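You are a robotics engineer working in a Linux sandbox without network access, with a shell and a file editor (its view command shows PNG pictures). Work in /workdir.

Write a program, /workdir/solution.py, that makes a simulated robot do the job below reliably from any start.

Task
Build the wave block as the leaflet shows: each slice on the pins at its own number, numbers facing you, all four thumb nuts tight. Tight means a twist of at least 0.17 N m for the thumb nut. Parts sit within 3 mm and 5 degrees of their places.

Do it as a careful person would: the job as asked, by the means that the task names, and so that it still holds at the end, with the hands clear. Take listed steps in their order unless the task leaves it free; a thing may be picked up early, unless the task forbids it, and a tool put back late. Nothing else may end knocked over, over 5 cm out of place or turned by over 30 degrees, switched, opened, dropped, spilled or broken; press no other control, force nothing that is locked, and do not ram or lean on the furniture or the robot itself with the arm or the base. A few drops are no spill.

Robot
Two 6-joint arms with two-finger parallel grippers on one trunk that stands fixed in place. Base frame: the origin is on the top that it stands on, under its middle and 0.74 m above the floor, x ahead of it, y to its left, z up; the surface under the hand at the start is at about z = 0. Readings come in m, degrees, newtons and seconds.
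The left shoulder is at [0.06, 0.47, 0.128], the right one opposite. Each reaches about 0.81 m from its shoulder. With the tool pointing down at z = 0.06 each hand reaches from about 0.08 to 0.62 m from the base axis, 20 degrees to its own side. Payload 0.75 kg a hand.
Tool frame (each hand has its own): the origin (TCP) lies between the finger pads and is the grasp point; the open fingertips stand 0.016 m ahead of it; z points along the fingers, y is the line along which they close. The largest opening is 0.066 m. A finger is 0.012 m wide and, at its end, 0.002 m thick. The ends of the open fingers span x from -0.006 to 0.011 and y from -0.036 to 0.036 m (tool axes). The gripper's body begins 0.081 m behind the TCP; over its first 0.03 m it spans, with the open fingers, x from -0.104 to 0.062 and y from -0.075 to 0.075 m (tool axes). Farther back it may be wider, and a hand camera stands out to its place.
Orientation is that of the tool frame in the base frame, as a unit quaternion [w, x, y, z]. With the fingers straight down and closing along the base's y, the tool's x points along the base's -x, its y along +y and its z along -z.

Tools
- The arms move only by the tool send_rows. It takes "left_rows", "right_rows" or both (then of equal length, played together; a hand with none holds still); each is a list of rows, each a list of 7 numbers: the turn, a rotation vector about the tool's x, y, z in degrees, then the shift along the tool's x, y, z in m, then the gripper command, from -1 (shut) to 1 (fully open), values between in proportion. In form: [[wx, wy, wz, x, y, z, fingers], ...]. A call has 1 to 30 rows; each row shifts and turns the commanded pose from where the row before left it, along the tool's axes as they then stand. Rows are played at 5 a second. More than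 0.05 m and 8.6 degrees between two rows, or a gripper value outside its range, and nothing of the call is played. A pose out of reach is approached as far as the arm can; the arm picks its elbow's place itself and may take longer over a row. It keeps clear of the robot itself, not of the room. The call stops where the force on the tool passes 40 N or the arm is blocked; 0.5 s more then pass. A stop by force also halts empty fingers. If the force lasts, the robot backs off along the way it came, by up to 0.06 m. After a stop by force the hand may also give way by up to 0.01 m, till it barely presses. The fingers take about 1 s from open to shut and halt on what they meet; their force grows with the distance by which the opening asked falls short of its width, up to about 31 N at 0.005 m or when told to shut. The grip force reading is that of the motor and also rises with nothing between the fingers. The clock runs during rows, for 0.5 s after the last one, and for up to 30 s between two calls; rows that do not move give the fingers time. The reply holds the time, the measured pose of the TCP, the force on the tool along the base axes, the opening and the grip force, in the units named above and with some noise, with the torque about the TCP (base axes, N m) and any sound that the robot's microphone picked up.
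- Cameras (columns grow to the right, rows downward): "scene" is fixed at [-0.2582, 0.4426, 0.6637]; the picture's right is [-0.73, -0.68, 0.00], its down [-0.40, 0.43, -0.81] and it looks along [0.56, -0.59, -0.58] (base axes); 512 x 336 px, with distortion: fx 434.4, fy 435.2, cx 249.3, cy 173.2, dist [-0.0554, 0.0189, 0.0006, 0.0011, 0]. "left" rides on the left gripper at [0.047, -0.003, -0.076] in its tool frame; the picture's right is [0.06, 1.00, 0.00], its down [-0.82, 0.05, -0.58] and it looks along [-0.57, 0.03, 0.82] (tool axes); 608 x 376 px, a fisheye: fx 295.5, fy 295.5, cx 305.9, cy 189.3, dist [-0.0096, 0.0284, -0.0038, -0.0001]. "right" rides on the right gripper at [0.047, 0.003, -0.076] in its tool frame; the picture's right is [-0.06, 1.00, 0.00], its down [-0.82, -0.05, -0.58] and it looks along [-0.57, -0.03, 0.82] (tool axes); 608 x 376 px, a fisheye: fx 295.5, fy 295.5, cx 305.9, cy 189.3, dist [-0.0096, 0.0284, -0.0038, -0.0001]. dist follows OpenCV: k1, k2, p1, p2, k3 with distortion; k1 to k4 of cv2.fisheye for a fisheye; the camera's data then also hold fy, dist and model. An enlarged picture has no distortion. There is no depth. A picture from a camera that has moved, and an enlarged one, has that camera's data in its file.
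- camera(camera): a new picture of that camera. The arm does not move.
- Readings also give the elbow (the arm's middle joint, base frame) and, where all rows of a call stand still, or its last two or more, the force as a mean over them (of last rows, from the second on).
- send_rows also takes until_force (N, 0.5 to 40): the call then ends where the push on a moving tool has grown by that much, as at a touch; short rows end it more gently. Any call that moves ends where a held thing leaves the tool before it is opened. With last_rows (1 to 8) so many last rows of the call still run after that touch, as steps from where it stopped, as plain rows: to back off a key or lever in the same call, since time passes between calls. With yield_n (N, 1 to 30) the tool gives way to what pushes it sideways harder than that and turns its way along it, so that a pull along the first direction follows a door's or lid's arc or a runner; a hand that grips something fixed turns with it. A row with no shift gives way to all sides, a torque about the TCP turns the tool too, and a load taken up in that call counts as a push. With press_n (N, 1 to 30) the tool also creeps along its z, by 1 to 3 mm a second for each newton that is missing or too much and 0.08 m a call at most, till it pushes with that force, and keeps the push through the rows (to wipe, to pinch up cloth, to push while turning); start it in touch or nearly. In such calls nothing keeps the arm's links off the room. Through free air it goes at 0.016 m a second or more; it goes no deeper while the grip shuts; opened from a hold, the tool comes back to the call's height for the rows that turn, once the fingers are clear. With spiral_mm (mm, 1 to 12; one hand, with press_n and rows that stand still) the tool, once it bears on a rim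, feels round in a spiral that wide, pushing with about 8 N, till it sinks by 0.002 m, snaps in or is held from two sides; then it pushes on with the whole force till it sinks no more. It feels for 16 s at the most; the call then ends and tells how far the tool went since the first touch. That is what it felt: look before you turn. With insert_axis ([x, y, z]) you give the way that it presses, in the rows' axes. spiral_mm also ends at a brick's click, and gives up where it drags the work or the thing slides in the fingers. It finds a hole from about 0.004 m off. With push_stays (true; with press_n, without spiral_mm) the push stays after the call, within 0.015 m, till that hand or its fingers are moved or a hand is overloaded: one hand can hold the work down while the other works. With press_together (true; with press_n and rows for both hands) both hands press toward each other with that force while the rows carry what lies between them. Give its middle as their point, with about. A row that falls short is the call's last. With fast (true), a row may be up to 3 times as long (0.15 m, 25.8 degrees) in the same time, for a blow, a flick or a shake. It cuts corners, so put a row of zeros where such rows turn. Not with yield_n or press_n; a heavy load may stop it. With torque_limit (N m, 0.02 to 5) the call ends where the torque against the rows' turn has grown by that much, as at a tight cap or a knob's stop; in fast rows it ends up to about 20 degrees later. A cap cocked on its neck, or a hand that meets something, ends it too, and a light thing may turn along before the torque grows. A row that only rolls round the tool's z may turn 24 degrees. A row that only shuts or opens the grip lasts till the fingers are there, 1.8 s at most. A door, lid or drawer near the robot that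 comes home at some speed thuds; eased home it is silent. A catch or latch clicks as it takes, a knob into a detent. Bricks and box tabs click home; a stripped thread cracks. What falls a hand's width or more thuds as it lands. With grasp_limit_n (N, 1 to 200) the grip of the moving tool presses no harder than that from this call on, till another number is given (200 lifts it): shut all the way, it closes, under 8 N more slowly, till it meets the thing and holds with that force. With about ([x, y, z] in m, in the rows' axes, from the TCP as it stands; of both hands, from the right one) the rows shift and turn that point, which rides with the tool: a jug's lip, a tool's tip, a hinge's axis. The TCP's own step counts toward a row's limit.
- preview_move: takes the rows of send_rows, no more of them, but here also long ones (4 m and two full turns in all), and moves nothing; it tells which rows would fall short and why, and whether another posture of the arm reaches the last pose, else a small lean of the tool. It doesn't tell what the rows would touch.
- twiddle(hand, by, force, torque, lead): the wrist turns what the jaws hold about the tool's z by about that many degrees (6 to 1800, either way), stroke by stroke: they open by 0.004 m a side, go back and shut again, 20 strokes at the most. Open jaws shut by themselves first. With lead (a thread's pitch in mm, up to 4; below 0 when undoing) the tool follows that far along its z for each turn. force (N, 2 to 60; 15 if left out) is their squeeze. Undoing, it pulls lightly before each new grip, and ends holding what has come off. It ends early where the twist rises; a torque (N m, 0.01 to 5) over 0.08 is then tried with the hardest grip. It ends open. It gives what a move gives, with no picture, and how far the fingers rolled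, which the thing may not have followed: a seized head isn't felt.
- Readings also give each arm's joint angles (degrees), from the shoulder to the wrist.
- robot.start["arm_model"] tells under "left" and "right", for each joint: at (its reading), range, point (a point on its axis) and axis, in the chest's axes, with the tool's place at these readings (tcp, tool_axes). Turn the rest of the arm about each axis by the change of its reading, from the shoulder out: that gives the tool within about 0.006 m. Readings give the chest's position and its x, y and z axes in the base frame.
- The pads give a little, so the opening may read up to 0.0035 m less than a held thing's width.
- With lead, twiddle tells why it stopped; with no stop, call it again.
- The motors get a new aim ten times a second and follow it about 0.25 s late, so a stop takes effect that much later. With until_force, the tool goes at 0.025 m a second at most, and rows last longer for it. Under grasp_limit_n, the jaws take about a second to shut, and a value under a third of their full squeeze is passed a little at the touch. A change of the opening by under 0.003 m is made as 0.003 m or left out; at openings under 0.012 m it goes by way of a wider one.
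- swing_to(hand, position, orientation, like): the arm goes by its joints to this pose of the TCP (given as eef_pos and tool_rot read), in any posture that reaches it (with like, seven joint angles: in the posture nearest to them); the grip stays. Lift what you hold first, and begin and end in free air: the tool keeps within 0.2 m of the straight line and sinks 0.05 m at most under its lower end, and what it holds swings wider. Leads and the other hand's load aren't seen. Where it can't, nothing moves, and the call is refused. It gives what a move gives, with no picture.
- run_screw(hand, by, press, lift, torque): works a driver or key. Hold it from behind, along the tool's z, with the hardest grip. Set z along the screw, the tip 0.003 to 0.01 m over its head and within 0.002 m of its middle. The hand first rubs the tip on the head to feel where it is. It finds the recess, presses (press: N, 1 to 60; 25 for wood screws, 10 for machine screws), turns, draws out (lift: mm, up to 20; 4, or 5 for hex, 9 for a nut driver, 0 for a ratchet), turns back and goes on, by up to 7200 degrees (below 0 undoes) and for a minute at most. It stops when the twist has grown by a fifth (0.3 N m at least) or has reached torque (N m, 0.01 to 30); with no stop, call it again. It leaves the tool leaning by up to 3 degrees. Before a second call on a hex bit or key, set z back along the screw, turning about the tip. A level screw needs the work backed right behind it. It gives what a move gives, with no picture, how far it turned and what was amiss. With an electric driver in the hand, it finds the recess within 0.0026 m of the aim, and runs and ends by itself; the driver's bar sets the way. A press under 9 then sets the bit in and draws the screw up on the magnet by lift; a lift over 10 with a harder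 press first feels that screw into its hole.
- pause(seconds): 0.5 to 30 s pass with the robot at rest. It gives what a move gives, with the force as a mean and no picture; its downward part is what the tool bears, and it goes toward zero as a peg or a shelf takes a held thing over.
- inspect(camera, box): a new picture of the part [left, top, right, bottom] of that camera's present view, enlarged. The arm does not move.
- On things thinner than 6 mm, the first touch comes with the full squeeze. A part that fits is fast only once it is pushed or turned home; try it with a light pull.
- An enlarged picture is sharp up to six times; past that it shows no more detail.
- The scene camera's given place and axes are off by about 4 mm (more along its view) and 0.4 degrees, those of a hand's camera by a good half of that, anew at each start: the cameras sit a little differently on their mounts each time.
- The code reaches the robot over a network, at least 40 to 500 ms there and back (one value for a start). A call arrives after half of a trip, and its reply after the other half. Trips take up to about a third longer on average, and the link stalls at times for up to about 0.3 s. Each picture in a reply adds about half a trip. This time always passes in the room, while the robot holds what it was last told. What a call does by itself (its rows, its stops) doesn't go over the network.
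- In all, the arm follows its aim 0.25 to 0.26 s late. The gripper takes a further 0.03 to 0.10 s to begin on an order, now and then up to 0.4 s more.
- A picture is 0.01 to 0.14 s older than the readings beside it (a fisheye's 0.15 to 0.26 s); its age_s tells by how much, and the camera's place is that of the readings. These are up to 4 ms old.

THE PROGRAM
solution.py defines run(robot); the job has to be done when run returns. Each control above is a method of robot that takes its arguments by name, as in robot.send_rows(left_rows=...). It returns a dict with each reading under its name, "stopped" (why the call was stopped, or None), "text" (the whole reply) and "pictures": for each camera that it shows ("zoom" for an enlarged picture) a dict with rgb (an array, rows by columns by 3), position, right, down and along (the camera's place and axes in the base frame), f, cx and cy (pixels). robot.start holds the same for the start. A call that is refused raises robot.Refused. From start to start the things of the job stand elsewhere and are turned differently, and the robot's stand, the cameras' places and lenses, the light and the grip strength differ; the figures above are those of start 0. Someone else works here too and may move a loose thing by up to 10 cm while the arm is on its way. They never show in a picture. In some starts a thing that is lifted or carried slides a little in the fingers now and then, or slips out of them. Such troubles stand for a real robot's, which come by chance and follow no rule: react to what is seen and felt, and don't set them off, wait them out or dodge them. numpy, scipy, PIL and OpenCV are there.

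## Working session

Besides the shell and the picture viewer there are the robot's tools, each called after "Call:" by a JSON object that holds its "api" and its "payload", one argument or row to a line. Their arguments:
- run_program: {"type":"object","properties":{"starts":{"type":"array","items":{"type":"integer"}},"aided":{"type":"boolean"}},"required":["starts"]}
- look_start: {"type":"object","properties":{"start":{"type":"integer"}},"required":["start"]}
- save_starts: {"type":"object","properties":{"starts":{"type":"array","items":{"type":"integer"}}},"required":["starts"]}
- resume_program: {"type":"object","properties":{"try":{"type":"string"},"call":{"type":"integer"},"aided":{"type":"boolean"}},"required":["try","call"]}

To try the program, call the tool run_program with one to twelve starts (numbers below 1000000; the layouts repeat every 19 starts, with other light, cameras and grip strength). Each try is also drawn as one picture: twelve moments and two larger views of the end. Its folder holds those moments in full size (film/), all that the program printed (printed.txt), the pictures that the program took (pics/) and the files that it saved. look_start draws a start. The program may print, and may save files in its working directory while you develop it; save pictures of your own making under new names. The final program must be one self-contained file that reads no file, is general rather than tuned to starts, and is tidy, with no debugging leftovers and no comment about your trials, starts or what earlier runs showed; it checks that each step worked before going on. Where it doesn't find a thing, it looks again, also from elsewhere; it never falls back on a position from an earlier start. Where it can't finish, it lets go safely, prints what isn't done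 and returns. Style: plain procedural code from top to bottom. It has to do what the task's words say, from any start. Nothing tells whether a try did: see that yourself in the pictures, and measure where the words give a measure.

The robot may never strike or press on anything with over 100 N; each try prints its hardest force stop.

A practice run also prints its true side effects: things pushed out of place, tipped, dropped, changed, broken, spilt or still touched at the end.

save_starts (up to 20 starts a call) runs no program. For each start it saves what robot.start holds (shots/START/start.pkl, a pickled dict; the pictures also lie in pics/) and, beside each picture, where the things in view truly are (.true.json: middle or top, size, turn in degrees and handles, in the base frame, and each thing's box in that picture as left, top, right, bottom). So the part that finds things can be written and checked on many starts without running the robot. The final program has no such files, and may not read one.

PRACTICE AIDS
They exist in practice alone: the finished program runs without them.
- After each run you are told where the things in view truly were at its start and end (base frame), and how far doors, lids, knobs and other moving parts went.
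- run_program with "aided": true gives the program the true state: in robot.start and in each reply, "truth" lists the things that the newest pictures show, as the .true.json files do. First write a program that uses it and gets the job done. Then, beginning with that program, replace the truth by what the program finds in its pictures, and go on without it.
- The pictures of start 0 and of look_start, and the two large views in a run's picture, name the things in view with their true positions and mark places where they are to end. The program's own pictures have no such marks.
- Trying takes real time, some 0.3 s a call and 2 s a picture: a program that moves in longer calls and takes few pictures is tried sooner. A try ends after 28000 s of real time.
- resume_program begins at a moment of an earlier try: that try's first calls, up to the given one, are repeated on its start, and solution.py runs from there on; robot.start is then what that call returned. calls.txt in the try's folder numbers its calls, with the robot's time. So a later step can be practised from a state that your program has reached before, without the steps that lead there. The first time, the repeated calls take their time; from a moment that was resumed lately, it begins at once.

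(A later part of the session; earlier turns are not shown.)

View /workdir/v.png

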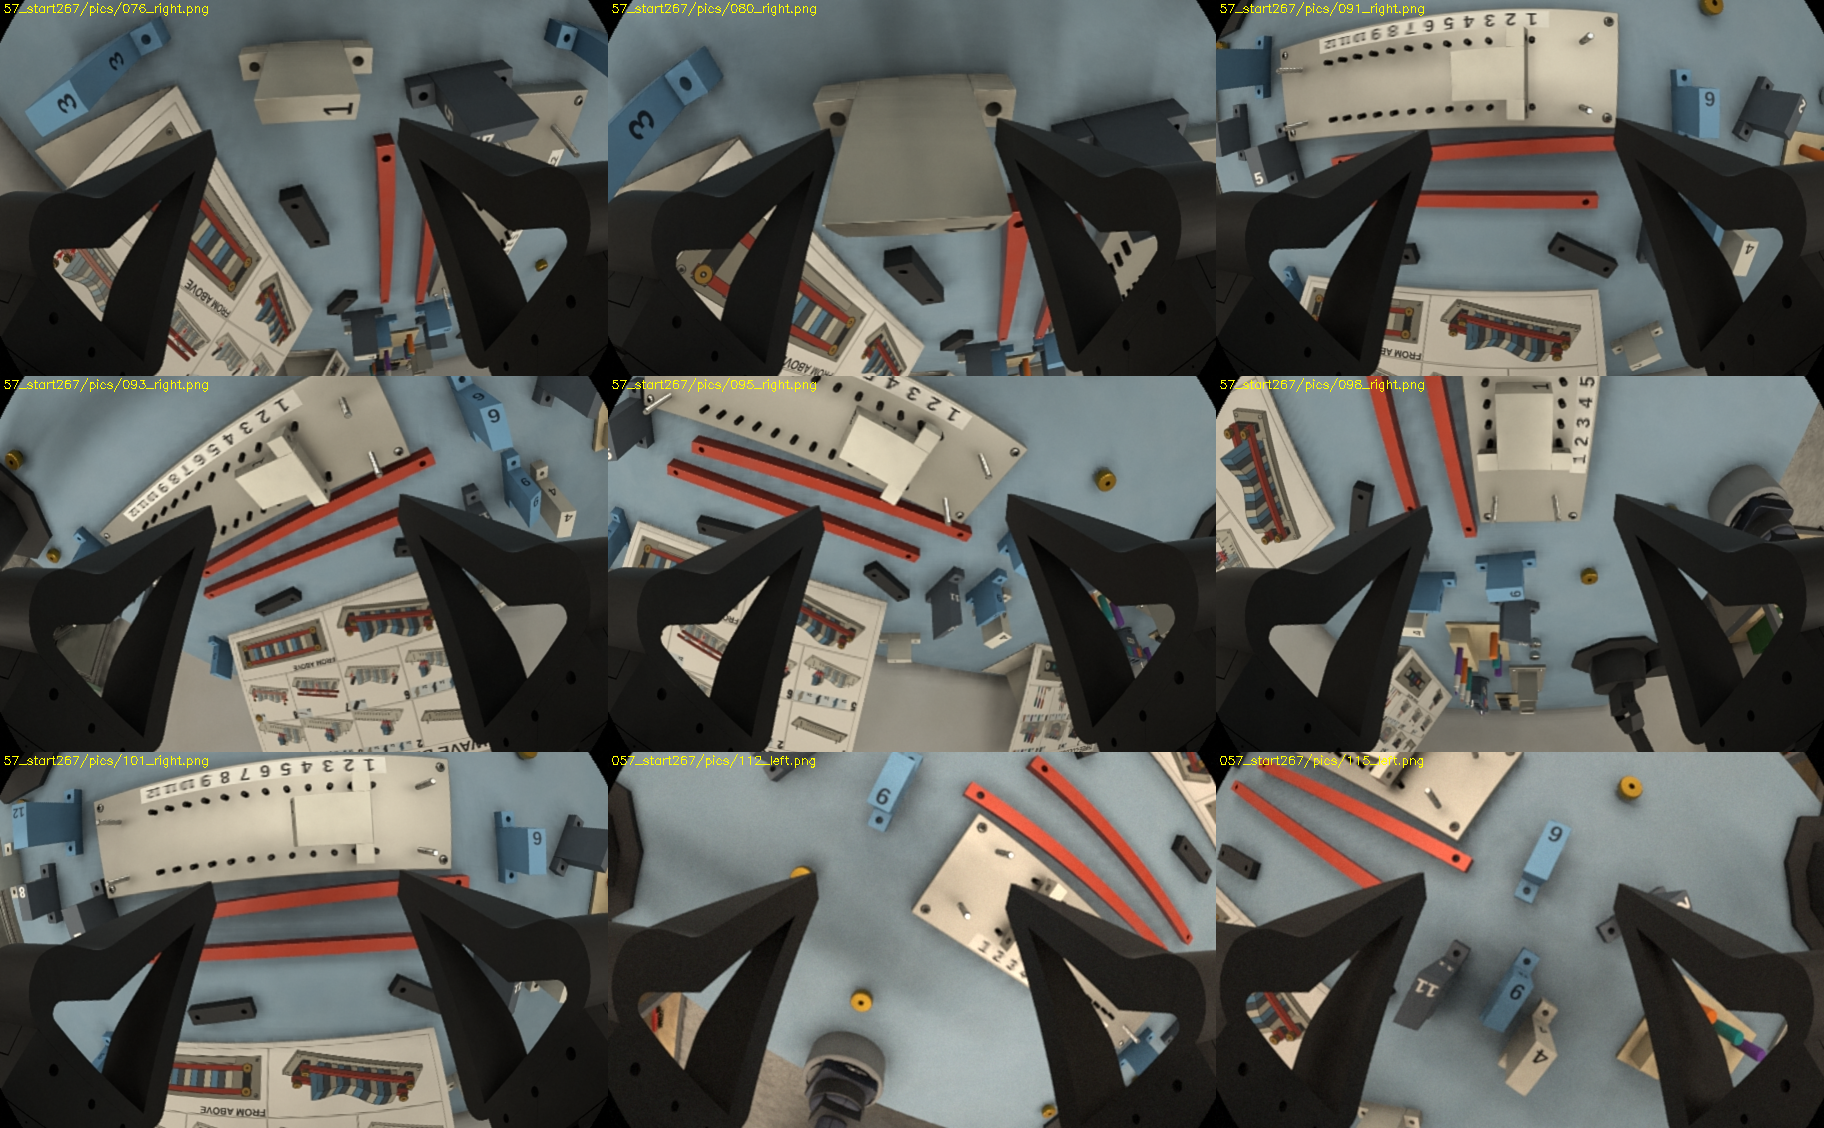

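```bash
cd /workdir && cat src/60_find.py
```

```text
# ---------------------------------------------------------------- finding the parts

def tones_of(colours):
    """Red against blue, green against both, and brightness, all as logarithms."""
    red, green, blue = np.moveaxis(np.log(colours + 4), -1, 0)
    return np.stack([red - blue, green - (red + blue) / 2, green], -1)


def learn_table_tone(job, hand):
    """The commonest colour that this hand's camera has seen around the plate is the table's."""
    grid = level_grid(0.08, 0.5, -0.5, 0.3, 0, 0.004)
    grid = grid[~np.all(np.abs(carry(inverse(job["plate"]), grid)[..., :2]) < (0.2, 0.08), axis=-1)]
    tones = []
    for view in job["views"]:
        if view["hand"] == hand:
            pixels = pixels_of(view, grid)
            tones.append(tones_of(sample(view["image"], pixels)[sample(view["clear"], pixels, True) > 0]))
    tones = np.vstack(tones)
    tone = np.median(tones, axis=0)
    for width in (0.15, 0.08, 0.05):
        tone = np.median(tones[np.abs(tones[:, 0] - tone[0]) < width], axis=0)
    job["arms"][hand]["table tone"] = tone.astype(np.float32)


def colour_maps(job, view):
    """For each pixel, how surely it shows the bare table, something red and something of brass."""
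    if "colours" not in view:
        warmth, green, light = np.moveaxis(tones_of(view["image"]) - job["arms"][view["hand"]]["table tone"], -1, 0)
        smooth = cv2.GaussianBlur(warmth, (0, 0), 1.0)
        table = np.clip(np.minimum((0.06 - smooth) / 0.03, (smooth + 0.12) / 0.05), 0, 1)
        table *= np.clip((light + 0.65) / 0.2, 0, 1) * (np.abs(green) < 0.1)
        table = cv2.morphologyEx(table, cv2.MORPH_OPEN, np.ones((3, 3), np.uint8))
        warm = np.clip((warmth - 0.6) / 0.3, 0, 1)
        maps = np.dstack([table, warm * (green < -0.1), warm * (green > 0.05), np.ones_like(table)])
        view["colours"] = np.round(maps * view["clear"][..., None] * 255).astype(np.uint8)
    return view["colours"]


def gather(job, views, grid):
    """For each point: how surely it is free, how red and how brassy it looks, and how often it was seen."""
    free, sums = np.zeros(grid.shape[:-1], np.float32), np.zeros(grid.shape[:-1] + (4,), np.float32)
    for view in views:
        seen = sample(colour_maps(job, view), pixels_of(view, grid)) / np.float32(255)
        free = np.maximum(free, seen[..., 0])
        sums += seen
    shares = sums[..., :3] / np.maximum(sums[..., 3:], 1)
    return 0.7 * free + 0.3 * np.minimum(2 * shares[..., 0], 1), shares[..., 1], shares[..., 2], sums[..., 3]


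def block_pattern(half_x, half_y, yaw, rim_weight=0.8):
    """Weights that average a block's footprint and take off the average of a rim around it."""
    reach = int((math.hypot(half_x, half_y) + 0.012) / MAP_CELL)
    cells = (np.indices((2 * reach + 1,) * 2).transpose(1, 2, 0) - reach) * MAP_CELL
    local = np.abs(cells @ turn("z", yaw)[:2, :2])
    beyond = np.maximum(local[..., 0] - half_x, local[..., 1] - half_y)
    inside, rim = np.clip(0.3 - beyond / MAP_CELL, 0, 1), (beyond > 0.002) & (beyond < 0.009)
    return (inside / inside.sum() - rim_weight * rim / rim.sum()).astype(np.float32)


def likely_places(grid, layers, yaws, least, most=30):
    """The best places of a stack of blocks; a layer is (map, weight, half_x, half_y, shift along y)."""
    scores = []
    for yaw in yaws:
        score = 0
        for occupied, weight, half_x, half_y, shift in layers:
            match = cv2.filter2D(occupied, -1, block_pattern(half_x, half_y, yaw), borderType=cv2.BORDER_REPLICATE)
            cells = np.round(turn("z", yaw)[:2, 1] * -shift / MAP_CELL).astype(int)
            score = score + weight * np.roll(match, cells, (0, 1))
        scores.append(score)
    best, which = np.max(scores, axis=0), np.argmax(scores, axis=0)
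    peaks = np.argwhere((best >= cv2.dilate(best, np.ones((7, 7), np.uint8))) & (best > least))
    places = [(best[x, y], upright(*grid[x, y, :2], 0, yaws[which[x, y]])) for x, y in peaks]
    return sorted(places, key=lambda place: -place[0])[:most]


def best_views(views, shape, pose, blockers, count):
    """The views that show most of a thing at this pose, and largest."""
    points = carry(pose, shape["points"][::4])
    rated = []
    for view in views:
        eye = view["pose"][:3, 3]
        seen = sample(view["clear"], pixels_of(view, points), True) > 0
        if seen.mean() > 0.3:
            share = np.mean(seen & ~hidden(points, eye, blockers))
            sight = eye - pose[:3, 3]
            rated.append((share ** 2 * view["lens"]["f"] * sight[2] / (sight @ sight), share, view))
    return [view for _, share, view in sorted(rated, key=lambda rate: -rate[0])[:count] if share > 0.3]


def in_sight(view, points, blockers):
    return (sample(view["clear"], pixels_of(view, points), True) > 0) & ~hidden(points, view["pose"][:3, 3], blockers)


def red_along(job, view, line, blockers):
    """Which points of a line the view can see, and which of those look red."""
    seen = in_sight(view, line, blockers)
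    return seen, seen & (sample(colour_maps(job, view)[..., 1], pixels_of(view, line)) > 127)


def count_colour(job, views, kind, points, blockers):
    """For each point, how many views can see it, and how many of those show the colour of a spacer or a nut there."""
    (least, most), counts = TONES[kind], []
    for view in views:
        tones = tones_of(sample(view["image"], pixels_of(view, points))) - job["arms"][view["hand"]]["table tone"]
        seen = in_sight(view, points, blockers)
        counts.append([seen, seen & np.all((least < tones) & (tones < most), axis=-1)])
    return np.sum(counts, axis=0)


def has_its_colour(job, views, part, blockers):
    """Whether a spacer or a nut shows its colour; shadows and other things may have edges like theirs."""
    skin, views = part["shape"]["skin"], best_views(views, part["shape"], part["pose"], blockers, 4)
    core = carry(part["pose"], 0.4 * skin.mean(0) + 0.6 * skin)
    seen, coloured = count_colour(job, views, part["kind"], core, blockers).sum(1) if views else (0, 0)
    return coloured > 0.5 * seen


def slid_to_ends(job, views, part, pose, blockers):
    """A bar's long edges fit anywhere along it, so its pose is slid to where the views show the red to end."""
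    if part["kind"] != "bar":
        return pose
    ys, shifts = np.arange(-0.32, 0.32, 0.002), np.arange(-0.15, 0.151, 0.002)
    line, wrong, reds = carry(pose, ys[:, None] * [0, 1, 0] + [0, 0, FOOT_HEIGHT / 2]), 200 * np.abs(shifts), 0
    for view in views:
        sights = np.abs((line - view["pose"][:3, 3]) @ pose[:3, :3])
        seen, red = red_along(job, view, line, blockers)
        covered = np.abs(ys - shifts[:, None]) < BAR_HALF_LENGTH + BAR_HALF_WIDTH * sights[:, 1] / sights[:, ::2].max(1)
        wrong = wrong + (covered != red) @ (seen * (0.5 + 0.5 * red) / np.sum(sights ** 2, axis=1))
        reds += red.sum()
    return pose @ frame((0, shifts[wrong.argmin()] * (reds > 15), 0))


def redness(job, views, pose, blockers):
    """The share of a bar at this pose that looks red; the block has long straight edges of its own."""
    line = carry(pose, np.linspace(-STUD_X, STUD_X, 40)[:, None] * [0, 1, 0] + [0, 0, FOOT_HEIGHT / 2])
    seen, red = np.sum([red_along(job, view, line, blockers) for view in views], axis=(0, 2))
    return red / max(seen, 1)


def fit_in_views(job, views, part, guess, blockers, sigma):
    """One pose for all good views, then each view's own; returns the pose, its support and the own fits."""
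    shape = part["shape"]
    views = best_views(views, shape, guess, blockers, 4)
    if not views:
        return guess, 0.0, []
    guess = slid_to_ends(job, views, part, guess, blockers)
    pose = fit_pose(views, shape, guess, sigma, blockers, (6, 4, 3, 2))["pose"]
    fits = [(view, fit_pose([view], shape, pose, spread(1.2, 0.5), blockers, (2.5, 1.5))) for view in views]
    supports = sorted(fit["support"] * min(1.0, fit["count"] / 25) for _, fit in fits)
    colour = min(redness(job, views, pose, blockers) / 0.9, 1.0) if part["kind"] == "bar" else 1.0
    return pose, colour * float(np.mean(supports[-2:])), [(view, fit["pose"]) for view, fit in fits]


def number_pattern(number):
    """The print on a slice's top, in cells of 1 mm over x and y, without the outermost millimetre."""
    canvas = np.zeros((176, 72), np.float32)
    text = str(number)
    size = 1.0 if len(text) == 1 else 0.76
    for index, figure in enumerate(text):
        middle = (9 + 7.4 * (index - (len(text) - 1) / 2), 9)
        strokes = [np.int32(np.round((np.array(stroke) * size + middle) * 4 - 0.5)) for stroke in FIGURES[figure]]
        cv2.polylines(canvas, strokes, False, 1.0, round(8 * size))
    pattern = cv2.GaussianBlur(cv2.resize(canvas, (18, 44), interpolation=cv2.INTER_AREA), (0, 0), 0.6).T[1:-1, 1:-1]
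    return pattern if number % 3 == 2 else -pattern


def number_scores(job, view, pose, blockers):
    """How well the top of a slice at this pose matches each number, as it stands and turned round."""
    scores = np.zeros((12, 2))
    grid = level_grid(-0.0075, 0.008, -0.0205, 0.021, 0, 0.001)
    for number in range(1, 13):
        grid[..., 2] = np.interp(grid[..., 0] / SLICE_HALF_THICKNESS, (-1, 1), WAVE[number - 1:number + 1])
        pattern = number_pattern(number)
        for flip in (0, 1):
            points = carry(pose @ upright(0, 0, 0, 180 * flip), grid)
            pixels = pixels_of(view, points)
            seen = sample(view["clear"], pixels, True) > 0
            if seen[:, :18].mean() < 0.7 or hidden(points[8, 4:14:3], view["pose"][:3, 3], blockers).any():
                continue
            tones = tones_of(sample(view["image"], pixels)[seen]) - job["arms"][view["hand"]]["table tone"]
            match = np.corrcoef(tones[:, 2] + 1e-6 * pattern[seen], pattern[seen])[0, 1]
            scores[number - 1, flip] = match - 2 * max(abs(np.median(tones[:, 0]) - SLICE_WARMTH[number % 3]) - 0.06, 0)
    return scores


def new_part(job, kind, pose, number=None, lie=0):
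    """A thing at a pose; lie tells in which of its kind's ways it lies, 0 for upright."""
    return {"kind": kind, "number": number, "shape": job["shapes"][number or kind], "pose": pose, "lie": lie,
            "rest": pose, "place": None, "bound for": None, "doubtful": False, "misread": False, "on side": False}


def laid_part(job, kind, lie, spot):
    """A part as it would lie on a spot of the table."""
    return new_part(job, kind, spot @ rest_of(job["shapes"][kind], LIES[kind][lie][0]), lie=lie)


def next_lie(part):
    return LIES[part["kind"]][part["lie"]][1]


def at_rest(part):
    return lying_like(part["pose"], part["rest"])


def forget(job, part):
    job["parts"] = [other for other in job["parts"] if other is not part]


def overlap(first, second, depth):
    """Whether two parts would run into each other by more than this depth."""
    for one, other in ((first, second), (second, first)):
        corners = np.vstack([solid["corners"] for solid in one["shape"]["solids"]])
        inner = corners.mean(0) + np.linspace(0, 0.9, 10)[:, None, None] * (corners - corners.mean(0))
        points = carry(inverse(other["pose"]) @ one["pose"], inner.reshape(-1, 3))
        for solid in other["shape"]["solids"]:
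            if np.any((points @ solid["planes"][:, :3].T + solid["planes"][:, 3]).max(1) < -depth):
                return True
    return False


def candidates_in(job, views, area, fallen):
    """What may lie in an area (x0, x1, y0, y1), the likeliest first: kind, spot and ways to lie there (lie, yaw)."""
    grid = level_grid(*area, 0, MAP_CELL).astype(np.float32)
    free, red, brass, seen = gather(job, views, grid + np.float32([0, 0, 0.009]))
    low, high = (1 - free) * (seen > 0.5), 1 - gather(job, views, grid + np.float32([0, 0, 0.04]))[0]
    yaws = np.arange(0, 180, 7.5)
    standing = [(low, 0.5, SLICE_HALF_THICKNESS, SLICE_HALF_FOOT, 0),
                (high, 0.5, SLICE_HALF_THICKNESS, SLICE_HALF_BODY, 0)]
    flat = [(low, 0.5, SLICE_HALF_FOOT, FOOT_HEIGHT / 2, -0.021), (low, 0.7, SLICE_HALF_BODY, 0.02, 0.007)]
    spacer = [(low * (1 - red), 1.0, SPACER_HALF_WIDTH, SPACER_HALF_LENGTH, 0),
              (high, -0.4, SLICE_HALF_THICKNESS, SLICE_HALF_BODY, 0)]
    stacks = [("slice", standing, yaws, [(0, 0)]),
              ("spacer", spacer, yaws, [(0, 0), (2, 90)]),
              ("bar", [(red, 1.0, BAR_HALF_WIDTH, BAR_HALF_LENGTH, 0)], np.arange(0, 180, 2.0), [(0, 0)]),
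              ("nut", [(brass, 1.0, 0.85 * NUT_RADIUS, 0.85 * NUT_RADIUS, 0)], [0.0],
               [(0, 0), (2, 0)] + [(lie, yaw) for lie in (1, 3) for yaw in range(0, 360, 20)])]
    stacks += [("slice", flat, np.arange(0, 360, 7.5), [(1, 0)])] if fallen else []
    found = [(score, kind, spot, ways if fallen else ways[:1]) for kind, layers, turns, ways in stacks
             for score, spot in likely_places(grid, layers, turns, 0.3, 2 * KIT[kind] + 8)]
    return [candidate[1:] for candidate in sorted(found, key=lambda candidate: -candidate[0])]


def examine(job, views, part, others):
    """The part as fitted near its pose, with its number and the support that the views give it."""
    blockers, sigma = bodies_of(others), level_spread(part["pose"], 5, 5)
    part["pose"], support, fits = fit_in_views(job, views, part, part["pose"], blockers, sigma)
    if part["kind"] == "slice" and not part["lie"] and support > 0.4:
        scores = np.sort([number_scores(job, view, pose, blockers) for view, pose in fits], axis=0)
        scores = 0.8 * scores[-1] + 0.2 * scores[-2:].mean(0)
        index, flip = np.unravel_index(np.argmax(scores), scores.shape)
        part.update(number=int(index) + 1, shape=job["shapes"][index + 1])
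        part["pose"] = part["pose"] @ upright(0, 0, 0, 180 * flip)
        support = min(support, scores.max())
    if part["kind"] in TONES and support > 0.4 and not has_its_colour(job, views, part, blockers):
        support = 0.0
    return dict(part, support=0.0 if part["lie"] and len(fits) < 2 else support)


def lacking(parts, kind):
    return KIT[kind] - sum(part["kind"] == kind for part in parts)


def search(job, views, area, known, fallen):
    """The parts that these views show in an area, besides the known ones; with fallen, also such as aren't upright."""
    found, candidates = [], candidates_in(job, views, area, fallen)
    jogs = [(x, y, yaw) for x in (0, 0.005, -0.005) for y in (0, 0.007, -0.007) for yaw in (0, 10, -10)]
    jogs = [upright(x, y, 0, yaw) for x, y, yaw in sorted(jogs, key=np.count_nonzero)]
    for tries, least, most in ((jogs[:1], 0.72, np.inf), (jogs[:7], 0.6, np.inf), (jogs[7:], 0.6, 3)):
        for kind, spot, ways in candidates:
            others = known + found + job["fixtures"]
            if kind in ("bar", "nut") and distances(spot[:3, 3], bodies_of(job["fixtures"][:1])) < 0.002:
                spot = raised(spot, PLATE_HEIGHT)
            guesses = [laid_part(job, kind, lie, spot @ jog @ upright(0, 0, 0, yaw))
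                       for jog in (tries if lacking(others, kind) else ()) for lie, yaw in ways]
            if not guesses or not most or any(overlap(guesses[0], other, 0.005) for other in others):
                continue
            most -= 1
            part = max((examine(job, views, guess, others) for guess in guesses), key=lambda part: part["support"])
            taken = part["number"] and any(other["number"] == part["number"] for other in others)
            if part["support"] > least and not taken and not any(overlap(part, other, 0.002) for other in others):
                found.append(part)
    return found


def find_leaflet(job, views):
    """The leaflet behind the plate as a fixture, or None."""
    grid = level_grid(0.3, 0.8, -0.6, 0.3, 0.002, MAP_CELL).astype(np.float32)
    occupied = cv2.morphologyEx(1 - gather(job, views, grid)[0], cv2.MORPH_CLOSE, np.ones((3, 3), np.uint8))
    layers = [(occupied, 0.5, LEAFLET_HALF_WIDTH, depth, depth) for depth in (0.02, 0.05)]
    shape, best = job["shapes"]["leaflet"], (0.35, None)
    for _, guess in likely_places(grid, layers, np.arange(-120, -59, 2.0), 0.3, 1):
        fit = fit_pose(views, shape, guess, spread((8, 8, 0.5), (1, 0.2, 2)), (), (8, 6, 4, 3))
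        note('  leaflet', guess[:2,3], fit['pose'][:2,3], yaw_of(fit['pose']), fit['support'])
        if fit["support"] > best[0]:
            best = fit["support"], new_part(job, "leaflet", upright(*fit["pose"][:2, 3], 0, yaw_of(fit["pose"])))
    return best[1]


def masked(job, views, bodies):
    """The views with these bodies struck out of them."""
    views = [dict(view, colours=colour_maps(job, view).copy(), clear=view["clear"].copy()) for view in views]
    for view in views:
        for solids, pose in bodies:
            paint(view, solids[:4], pose, view["clear"], 0, 3)
        view["colours"][view["clear"] == 0] = 0
    return views


def map_clutter(job, views):
    """Heights of whatever else stands on the table, as far as the views tell them."""
    grid = level_grid(*WORK_AREA, 0, CLUTTER_CELL).astype(np.float32)
    views = masked(job, views, bodies_of(resting(job)) + job["room"][1:])
    free, _, _, seen = gather(job, views, grid + np.float32([0, 0, 0.012]))
    standing = cv2.morphologyEx(np.uint8((free < 0.3) & (seen > 0.5)), cv2.MORPH_OPEN, np.ones((3, 3), np.uint8)) > 0
    job["standing"] = standing * np.float32(0.025)
    for height in np.arange(0.025, 0.16, 0.015):
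        standing &= gather(job, views, grid + np.float32([0, 0, height]))[0] < 0.5
        job["standing"][standing] = height + 0.015
    # What no view sees past, at any height, all the way to the map's side, is the floor beside the table.
    _, patches = cv2.connectedComponents(np.uint8(job["standing"] > 0))
    for patch in set(patches[:, [0, -1]].ravel()) - {0}:
        if standing[patches == patch].mean() > 0.8:
            job["standing"][(patches == patch) & (grid[..., 0] < 0.62)] = 0
    clear_clutter(job, [])


def clear_clutter(job, views):
    """Strike from the clutter what is a known thing after all, and where these views show the bare table."""
    grid = level_grid(*WORK_AREA, 0.008, CLUTTER_CELL).astype(np.float32)
    cells = np.nonzero(job["standing"])
    if len(cells[0]):
        known = distances(grid[cells], bodies_of(resting(job)) + job["room"], 0.03) < 0.022
        job["standing"][cells] *= ~known & (gather(job, views, grid[cells])[0] < 0.5)
    job["standing"] *= cv2.morphologyEx(np.uint8(job["standing"] > 0), cv2.MORPH_OPEN, np.ones((3, 3), np.uint8))
    job["clutter"] = cv2.dilate(job["standing"], cv2.getStructuringElement(cv2.MORPH_ELLIPSE, (5, 5)))
```

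```bash
cd /workdir && sed -n 1,300p src/70_plan.py; cat x12.py; cat t80.py t82.py
```

```text
# ---------------------------------------------------------------- choosing grasps

def new_grasp(point, yaw, lean, width, cost, seats):
    """The pads meet the part at this point of its frame; seats tells if it can be put in place like that."""
    pose = frame(point, pointing(yaw, lean)) @ frame(-PAD)
    return {"pose": pose, "width": width, "lean": lean, "side": 0, "cost": cost, "seats": seats}


def with_side_leans(grasps):
    """These grasps on a low part, and dearer ones for which the hand comes leaning sideways, as beside the leaflet."""
    return [dict(grasp, side=side, cost=grasp["cost"] + abs(side) / 3) for side in (0, -12, 12) for grasp in grasps]


def approach_of(grasp):
    """A grasp with the pose at which the hand comes to it; the part rolls into line with the pads as they shut."""
    lift = abs(math.sin(math.radians(grasp["side"]))) * (grasp["width"] / 2 + TIGHT_SLACK)
    return dict(grasp, pose=grasp["pose"] @ frame(PAD - [0, 0, lift], turn("x", grasp["side"])) @ frame(-PAD))


def low_grip(lean):
    """The height at which the pads take a low part, so that the fingertips just stay off what it lies on."""
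    return 0.002 + 0.006 * (math.cos(math.radians(lean)) + abs(math.sin(math.radians(lean))))


def tipping_grasps(part):
    """Grasps on a fallen part; those that lean far enough the right way can tip it into its next lie."""
    up, _, point, width = LIES[part["kind"]][part["lie"]]
    next_up = LIES[part["kind"]][next_lie(part)][0]
    hinge, angle = unit(np.cross(up, next_up)), math.degrees(math.acos(np.dot(up, next_up)))
    sides = [(yaw, point, width, 0) for yaw in range(0, 360, 30 if up[2] == -1 else 180)]
    if part["kind"] == "nut" and not up[2]:
        sides += [(yaw, (0.002, 0, NUT_HEIGHT / 2), NUT_HEIGHT, 0) for yaw in (90, 270)]
    if part["kind"] == "spacer" and up[0]:
        sides += [(yaw, (x, y, FOOT_HEIGHT / 2), width, 1 + 400 * x + 30 * abs(y))
                  for yaw in (0, 180) for x in (0.001, 0.0105) for y in (-0.032, 0, 0.032)]
    axes, grasps = np.array([np.cross(hinge, up), hinge, up]).T, []
    for yaw, point, width, cost in sides:
        for lean in (0, -12, 12, -25, 25, -37, 37, -45, 45, -53, 53):
            tips = yaw % 180 == 0 and not cost and abs(angle - (-lean if yaw else lean)) < 60
            grasp = new_grasp((0, 0, 0), yaw, lean, width, cost + abs(lean) / 100, tips)
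            grasps.append(dict(grasp, pose=frame(point, axes) @ grasp["pose"]))
    return grasps


def grasps_of(part):
    grasps, leans = [], (0, -12, 12, -25, 25, -40, 40, -52, 52)
    if part["lie"]:
        grasps = tipping_grasps(part)
    elif part["kind"] == "slice":
        low = WAVE[part["number"] - 1:part["number"] + 1].min() if part["number"] else WAVE.min()
        for lean in leans:
            for height in (0.032, 0.044):
                cost, seats = abs(lean + 12) / 25 + (height - 0.032) * 30, -25 <= lean <= 0
                grasps += [new_grasp((0, 0, height), yaw, lean, 2 * SLICE_HALF_BODY, cost, seats and yaw == 180)
                           for yaw in (0, 180)]
            grasps += [new_grasp((0, 0, low - 0.016), yaw, lean, 2 * SLICE_HALF_THICKNESS, 1 + abs(lean) / 25, False)
                       for yaw in (90, 270)]
    elif part["kind"] == "spacer":
        grasps = [new_grasp((0, side * y, low_grip(lean)), 180 - side * 90, lean, 2 * SPACER_HALF_WIDTH,
                            abs(lean) / 25 + abs(y - 0.01) * 30, True)
                  for side in (-1, 1) for lean in (*leans, -32, 32) for y in (0, -0.03, 0.024, 0.033)]
    elif part["kind"] == "bar":
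        grasps = [new_grasp((0, y, low_grip(lean)), yaw, lean, 2 * BAR_HALF_WIDTH, abs(lean) / 25 + abs(y) * 60, False)
                  for yaw in (90, 270) for lean in leans for y in (0, -0.02, 0.02)]
    else:
        for yaw in range(0, 360, 15):
            grasps.append(new_grasp(pointing(yaw) @ PAD * [1, 1, 0] + [0, 0, 0.009], yaw, 0, 2 * NUT_RADIUS, 0.0, True))
            grasps += [new_grasp((0, 0, low_grip(lean)), yaw, lean, 2 * NUT_RADIUS, abs(lean) / 25, False)
                       for lean in leans[1:]]
    low = part["kind"] in ("spacer", "bar") or part["kind"] == "nut" and part["pose"][2, 3] > 0.02
    return with_side_leans(grasps) if low else grasps


def opening_for(grasp, slack):
    return min(grasp["width"] + 2 * slack, FULL_GAP)


def strain_of(arm, tool):
    """What it costs to work at this pose: near the joints' limits, stretched out, or where it has failed before."""
    joints, above = joints_for(arm, tool, 3.0), joints_for(arm, raised(tool, 0.045))
    if joints is None or above is None or above[2] < 22 or tool[2, 2] > -0.5:
        return np.inf
    spare = np.minimum(joints - JOINT_LOW, JOINT_HIGH - joints).min()
    failures = sum(np.abs(joints - failed).max() < 6 for failed in arm["failures"])
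    bent_wrist = abs(joints[5]) / 300 + abs(joints[3]) / 90
    return max(0.0, 1 - spare / 20) + max(0.0, 52 - joints[2]) / 4 + bent_wrist + 3 * failures


def rate_grasps(job, arm, part, pose, grasps, slack, bodies, least=0.0025):
    """The cost of each grasp on the part at this pose, with the fingers open by slack; inf where it won't do."""
    tools, own = [pose @ grasp["pose"] for grasp in grasps], [(part["shape"]["solids"], pose)]
    costs = np.array([grasp["cost"] + strain_of(arm, tool) for grasp, tool in zip(grasps, tools)])
    for gap in {opening_for(grasp, slack) for grasp in grasps}:
        chosen = [index for index in np.nonzero(costs < np.inf)[0] if opening_for(grasps[index], slack) == gap]
        if chosen:
            poses, skin = [tools[index] for index in chosen], hand_skin(job, gap)
            room, low = clearances(job, poses, skin, bodies)
            fits = (room > least) & (low > 0.0015) & (distances(carried(poses, skin), own).min(1) > 0.6 * slack)
            fits &= distances(carried(poses, job["palm skin"]), job["room"][:1], 0.03).min(1) > TRAVEL_ROOM + 0.008
            costs[chosen] += np.where(fits, 5 * np.clip(1 - room / 0.012, 0, 1) ** 2, np.inf)
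    return costs


def rate_picks(job, part, grasps, slack, bodies):
    """For each hand, the cost of each grasp on the part where it lies."""
    approaches = [approach_of(grasp) for grasp in grasps]
    return {hand: rate_grasps(job, job["arms"][hand], part, part["pose"], approaches, slack, bodies) for hand in HANDS}


def free_spots(job, part, lie, bodies):
    """Poses on the bare table for setting the part down to lie like this, with a cost for each place."""
    grid = level_grid(0.12, 0.5, -0.46, 0.3, 0, 0.02).reshape(-1, 3)
    turns = {"slice": range(0, 360, 30), "spacer": range(0, 180, 15), "bar": [0, -20, 20], "nut": [0]}
    yaws = range(0, 360, 30) if part["lie"] else turns[part["kind"]]
    rest = rest_of(part["shape"], LIES[part["kind"]][lie][0])
    reach = np.max([np.linalg.norm((grid - arm["shoulder"])[:, :2], axis=1) for arm in job["arms"].values()], axis=0)
    outline = carry(rest, part["shape"]["skin"])
    outline = outline[outline[:, 2] < 0.008]
    grid_room = distances(grid + [0, 0, 0.005], bodies + job["room"], 0.06)
    spots = []
    for yaw in yaws:
        poses = [upright(x, y, 0, yaw) for x, y, _ in grid[grid_room > 0.02]]
        room = clearances(job, poses, outline + [0, 0, 0.002], bodies)[0]
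        costs = np.maximum(reach - 0.5, 0)[grid_room > 0.02] * 12 + (0.06 - grid_room[grid_room > 0.02]) * 40
        spots += [(cost, pose @ rest) for cost, pose, free in zip(costs, poses, room) if free > 0.012]
    return sorted(spots, key=lambda spot: spot[0])


def poses_between(start, end, pace):
    shift, angle = apart(start, end)
    count = int(max(shift / pace, angle / 3.0)) + 1
    return [blend(start, end, (index + 1) / count) for index in range(count)]


def over_seat(job, part, goal):
    """The pose from which a part is lowered onto its goal: over its pins or studs, and a little off the slices."""
    aside = {"slice": (0.007, 0, 0), "bar": (0, math.copysign(0.006, carry(inverse(job["plate"]), goal[:3, 3])[1]), 0)}
    return frame(job["plate"][:3, :3] @ aside.get(part["kind"], (0, 0, 0))) @ raised(goal, ENTRY[part["kind"]] + 0.013)


def bar_way(job, part, start, end, bodies):
    """A bar's poses up, across and down to the end, high enough to clear everything; or None."""
    stations = [levelled(start)] + poses_between(levelled(start), levelled(end), 0.02)
    heights, needs = np.arange(0.035, 0.2, 0.015), []
    for index, station in enumerate(stations):
        room = clearances(job, [raised(station, height) for height in heights], part["shape"]["skin"], bodies)[0]
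        if room[-1] < TRAVEL_ROOM:
            return None
        gone = min(index, len(stations) - 1 - index) * 0.02
        needs.append(max([min(0.035 + gone, TRAVEL_HEIGHT), *(heights[room < TRAVEL_ROOM] + 0.015)]))
    needs = np.array([start[2, 3]] + needs + [end[2, 3]])
    needs = np.max([needs[:-2], needs[1:-1], needs[2:]], axis=0)
    needs = np.minimum(np.maximum.accumulate(needs), np.maximum.accumulate(needs[::-1])[::-1])
    corners = [start] + [raised(station, need) for station, need in zip(stations, needs)]
    way = [pose for first, second in zip(corners, corners[1:]) for pose in poses_between(first, second, 0.021)]
    return way + way[-1:] + poses_between(way[-1], end, 0.012)


def left_end_first(pose):
    return pose if pose[1, 1] > 0 else pose @ upright(0, 0, 0, 180)


def rate_pair(job, part, pose, goal, slack, bodies):
    """The cost of taking a bar from this pose to its goal by both ends, and each hand's grasp for it."""
    pose, total, chosen, way = left_end_first(pose), 0.0, {}, None
    for hand, side in zip(HANDS, (1, -1)):
        arm = job["arms"][hand]
        grasps = [new_grasp((0, side * (STUD_X + 0.002), low_grip(lean)), 180 + side * 90, lean, 2 * BAR_HALF_WIDTH,
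                            abs(lean + 5) / 25, True) for lean in (12, 0, -12, -25, -40)]
        costs = rate_grasps(job, arm, part, pose, grasps, slack, bodies)
        if costs.min() < np.inf:
            costs += rate_grasps(job, arm, part, goal, grasps, SEAT_SLACK, bodies)
            way = way or bar_way(job, part, pose, over_seat(job, part, goal), bodies)
        for index in np.nonzero(costs < np.inf)[0]:
            tools = [step @ grasps[index]["pose"] for step in way or ()]
            path = [joints_for(arm, tool, 2.0) for tool in tools]
            if (not way or any(joints is None or joints[2] < 27 for joints in path)
                    or clearances(job, tools, hand_skin(job, 2 * BAR_HALF_WIDTH), bodies)[0].min() < 0.003):
                costs[index] = np.inf
        total, chosen[hand] = total + costs.min(), grasps[costs.argmin()]
        if total == np.inf:
            break
    return total, chosen


def plan_strokes(job, arm, seat, bodies):
    """The longest stroke that the open fingers have room for round a nut's seat: its cost, first pose and angle."""
    bearing = math.degrees(math.atan2(*(seat[:2, 3] - arm["shoulder"][:2])[::-1]))
    tools = [frame(seat[:3, 3] + [0, 0, NUT_TOOL_HEIGHT], pointing(bearing - angle)) for angle in range(-150, 151, 5)]
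    room = clearances(job, tools, hand_skin(job, NUT_GAP), bodies)[0]
    sideways = clearances(job, [raised(tool, 0.005) for tool in tools], hand_skin(job, NUT_GAP), bodies)[0]
    for least in (0.003, 0.001):
        for stroke in STROKES:
            count = stroke // 5 + 3
            starts = [first for first in range(len(tools) - count) if room[first:first + count].min() > least]
            if starts:
                first = max(starts, key=lambda at: sideways[at:at + count].min() - 1e-5 * abs(at + count / 2 - 30))
                return strain_of(arm, tools[first + count // 2]) + 45 / stroke, tools[first], stroke
    return np.inf, None, 0


def rate_seats(job, arm, part, goal, grasps, bodies):
    """The cost of each grasp for putting the part in its place with one hand."""
    costs, seating = np.full(len(grasps), np.inf), [index for index, grasp in enumerate(grasps) if grasp["seats"]]
    if part["kind"] == "nut" and not part["lie"]:
        costs[seating] = plan_strokes(job, arm, goal, bodies)[0]
    elif seating:
        costs[seating] = rate_grasps(job, arm, part, goal, [grasps[index] for index in seating], SEAT_SLACK, bodies)
        costs += 60 * max(0.0, np.linalg.norm((goal[:3, 3] - arm["shoulder"])[:2]) - STEADY_REACH)
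    return costs


def plan_draw(job, part, bodies):
    """The cost and the plan of drawing a bar or a spacer by its top toward where the table is free.

    The shut fingertips press near the leading edge of one that lies on its side, so that it rolls.
    """
    pose, plans = part["pose"], [(np.inf, {})]
    middle, start = carry(pose, (0, 0, FOOT_HEIGHT / 2)), ROLL_START if part["on side"] or part["lie"] else -ROLL_START
    height = carry(pose, part["shape"]["skin"])[:, 2].max()
    top = upright(*middle[:2], height, math.degrees(math.atan2(-pose[0, 1], pose[1, 1])))
    for side in (-1, 1):
        goal = frame(side * ROLL_STROKE * top[:3, 0]) @ pose
        touches = [new_grasp((side * start, 0, low_grip(lean) + 0.001), yaw, lean, 0.0, abs(lean) / 25, False)
                   for yaw in (90, 270) for lean in (0, -12, 12)]
        touches = [dict(touch, pose=inverse(pose) @ top @ touch["pose"]) for touch in touches]
        room = clearances(job, poses_between(pose, goal, 0.01), part["shape"]["skin"], bodies)[0].min()
        if room > 0 and middle[2] < 0.0135:
            picks = rate_picks(job, part, touches, 0.0, bodies)
            cost, chosen = cheapest_grasp(job, part, raised(goal, -FOOT_HEIGHT), touches, bodies, picks)
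            plans.append((cost + 50 * (0.02 - room), {"part": part, "grasps": chosen, "goal": goal, "way": "draw"}))
    return min(plans, key=lambda plan: plan[0])


def plan_move(job, part, goals, slack, direct=True):
    """How to get the part to one of its goals: the hands' grasps, and the goal or a spot on the way; or None."""
    part["pose"] = left_end_first(at_rest(part)) if part["kind"] == "bar" else at_rest(part)
    arms, grasps, bodies = job["arms"], grasps_of(part), bodies_of(resting(job), part)
    picks = rate_picks(job, part, grasps, slack, bodies)
    seats, plans, way = {}, [(np.inf, {})], "tip" if part["lie"] else "seat"
    if part["lie"]:
        goals = [spot for _, spot in free_spots(job, part, next_lie(part), bodies)[:48]]
    for hand, arm in arms.items():
        costs = np.array([rate_seats(job, arm, part, goal, grasps, bodies) for goal in goals])
        seats[hand], total = costs.min(0), picks[hand] + costs
        row, index = np.unravel_index(total.argmin(), total.shape)
        plans.append((total[row, index], {"grasps": {hand: grasps[index]}, "goal": goals[row], "way": way}))
    least = min(costs.min() for costs in seats.values())
    if part["kind"] == "bar":
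        least = 2.0
        cost, pair = rate_pair(job, part, part["pose"], goals[0], slack, bodies)
        plan = cost, {"grasps": pair, "goal": goals[0], "way": "seat"}
        plans.append(plan_draw(job, part, bodies) if part["on side"] else plan)
    plans = plans if direct else plans[:1]
    if min(costs.min() for costs in picks.values()) + min(least, 50.0) + REGRASP_COST < min(plan[0] for plan in plans):
        plans += plans_by_table(job, part, goals[0], grasps, bodies, picks, seats)
    cost, plan = min(plans, key=lambda plan: plan[0])
    note('plan', name_of(part), part['pose'][:2,3], 'cost', float(cost), *([plan['way'], plan['goal'][:2,3], [(h, g['lean'], g['side'], round(g['width']*1000)) for h,g in plan['grasps'].items()]] if plan else []))
    return dict(plan, part=part, slack=slack) if cost < np.inf else None


def cheapest_grasp(job, part, spot, grasps, bodies, costs):
    """The best of the grasps that have a finite cost for a hand so far, when used at the spot too."""
    best = np.inf, None
    for hand, own in costs.items():
        chosen = [index for index in np.argsort(own)[:14] if own[index] < np.inf]
        if chosen:
            total = own[chosen] + rate_grasps(job, job["arms"][hand], part, spot, [grasps[index] for index in chosen],
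                                              PICK_SLACK, bodies, 0.005)
            if total.min() < best[0]:
                best = total.min(), {hand: grasps[chosen[total.argmin()]]}
    return best


def plans_by_table(job, part, goal, grasps, bodies, picks, seats):
    """Ways that set the part down first: where it can be taken for seating, or at least taken anew."""
    plans, complete = [], 0
    for spot_cost, spot in free_spots(job, part, part["lie"], bodies)[:500]:
        if complete >= 25:
            break
        if apart(spot, part["pose"])[0] < 0.015 and apart(spot, part["pose"])[1] < 20:
            continue
        if part["kind"] == "bar":
            second = rate_pair(job, part, spot, goal, PICK_SLACK, bodies)[0]
        else:
            second = cheapest_grasp(job, part, spot, grasps, bodies, seats)[0]
        if second == np.inf and len(plans) >= 25:
            continue
        first, chosen = cheapest_grasp(job, part, spot, grasps, bodies, picks)
        if first < np.inf:
            complete += second < np.inf
            plans.append((REGRASP_COST + spot_cost + first + min(second, 50.0),
                          {"grasps": chosen, "goal": spot, "way": "table"}))
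    return plans


def plan_slide(job, part, slack):
    """A grasp anywhere on a bar that lies too close to things, and a freer pose to slide it to; or None."""
def resume_job(robot):
    import glob, pickle
    best=None
    for f in open('/workdir/resume_from.txt').read().split():
        j=pickle.load(open('/workdir/'+f,'rb'))
        e=sum(np.abs(j['arms'][h]['read'][:3,3]-robot.start[h+'_eef_pos']).sum() for h in HANDS)
        if best is None or e<best[0]: best=e,f
    print(best)
    job=load_job(robot,'/workdir/'+best[1])
    for a in job['arms'].values(): lose_aim(a)
    return job
def run(robot):
    job=resume_job(robot)
    for kind, index in [(kind, index) for kind, count in KIT.items() for index in range(count)]:
        if len(placed_parts(job, kind)) > index: continue
        if not install(job, kind, index): note('GAVE UP'); break
    for again in (False, True, True):
        for nut in placed_parts(job, "nut"):
            if not (again and nut["tight"]):
                go_over(job, nut)
    clear_hands(job); print(left_undone(job))
exec(open('dev.py').read())
_R={}
def case(s, n, batch='055'):
    d='runs/%s_start%d'%(batch,s)
    if d not in _R: _R[d]=Replay(d)
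    R=_R[d]; job=pickle.load(open(d+'/job_again_%d.pkl'%n,'rb')); job['robot']=R; job['views']=[]
    cams=[]
    for i in range(n-1,max(n-16,-1),-1):
        e=R.log[i]
        if e['call']=='camera':
            if e['args']['camera']=='scene': break
            cams.append(i)
        if len(cams)==4: break
    views=[]
    for i in cams[::-1]:
        for k in range(i,-1,-1):
            if 'left_eef_pos' in R.log[k].get('reply',{}): take_readings(job,R.log[k]['reply']); break
        h=R.log[i]['args']['camera']
        views.append(mask_fingers(hand_view(job['arms'][h],list(R.get(i)['pictures'].values())[0])))
    return job,views
import re
def finds(batch):
    for d in sorted(glob.glob('runs/%s_*'%batch)):
        for l in open(d+'/notes.txt'):
            m=re.match(r'\[(\d+)\] search_again \[(.*?)\] (True|False) \d+ (\[\(.*)',l)
            if m: yield int(d[-3:]),int(m[1]),np.array(m[2].split(),float),eval(m[4])
if __name__=='__main__':
    for s,n,pt,fs in finds('055'):
        job,views=case(s,n)
        for name,lie,xy,sup in fs:
            part=min(job['parts'],key=lambda p:np.linalg.norm(p['pose'][:2,3]-xy))
            if part['kind']=='slice': continue
            c=np.vstack([x['corners'] for x in part['shape']['solids']]); pts=carry(part['pose'],c.mean(0)+0.7*(part['shape']['skin']-c.mean(0)))
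            out=[]
            for v in views:
                px=pixels_of(v,pts); ok=(sample(v['clear'],px,True)>0)&~hidden(pts,v['pose'][:3,3],bodies_of(resting(job),part))
                if ok.sum()>5:
                    t=tones_of(sample(v['image'],px)[ok])-job['arms'][v['hand']]['table tone']
                    out.append(np.median(t,0).round(2).tolist()+[round(float((sample(colour_maps(job,v)[...,2],px)[ok]>127).mean()),2)] if name=='a nut' else [round(float(x),2) for x in np.percentile(t[:,2],[50,90])])
            print(s,n,name,lie,xy,sup,np.array(out).round(2).tolist())
exec(open('t80.py').read().split("if __name__")[0])
ims=[]
for s,n,kind,pt in [(240,397,'spacer',(0.4,-0.07)),(241,376,'spacer',(0.27,0)),(249,394,'spacer',(0.32,0)),(242,434,'spacer',(0.33,-0.25)),(247,453,'spacer',(0.22,-0.3)),(243,606,'nut',(0.31,-0.3)),(243,819,'nut',(0.26,-0.05))]:
    job,views=case(s,n); t=time.time(); print('==',s,n)
    n0=len(job["parts"]); find_perched(job,views,kind,np.array(pt)); f=job["parts"][n0:]; print(time.time()-t)
    if f:
        for v in views:
            im=draw(v,[(f[0]['shape'],f[0]['pose'])],3,bodies_of(resting(job))); u=(pixels_of(v,carry(f[0]['pose'],[[0,0,.007]]))[0]*3).astype(int)
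            im=cv2.copyMakeBorder(im,600,600,600,600,cv2.BORDER_CONSTANT); ims.append(im[max(u[1]+450,0):max(u[1]+450,0)+300,max(u[0]+420,0):max(u[0]+420,0)+360])
        t=time.time(); plan_next(job,kind,len(placed_parts(job,kind))) ; print('plan time',time.time()-t)
        pickle.dump({k:v for k,v in job.items() if k!='robot'},open('v/job_%d_%d.pkl'%(s,n),'wb'))
mont(ims,'v.png',4)
```

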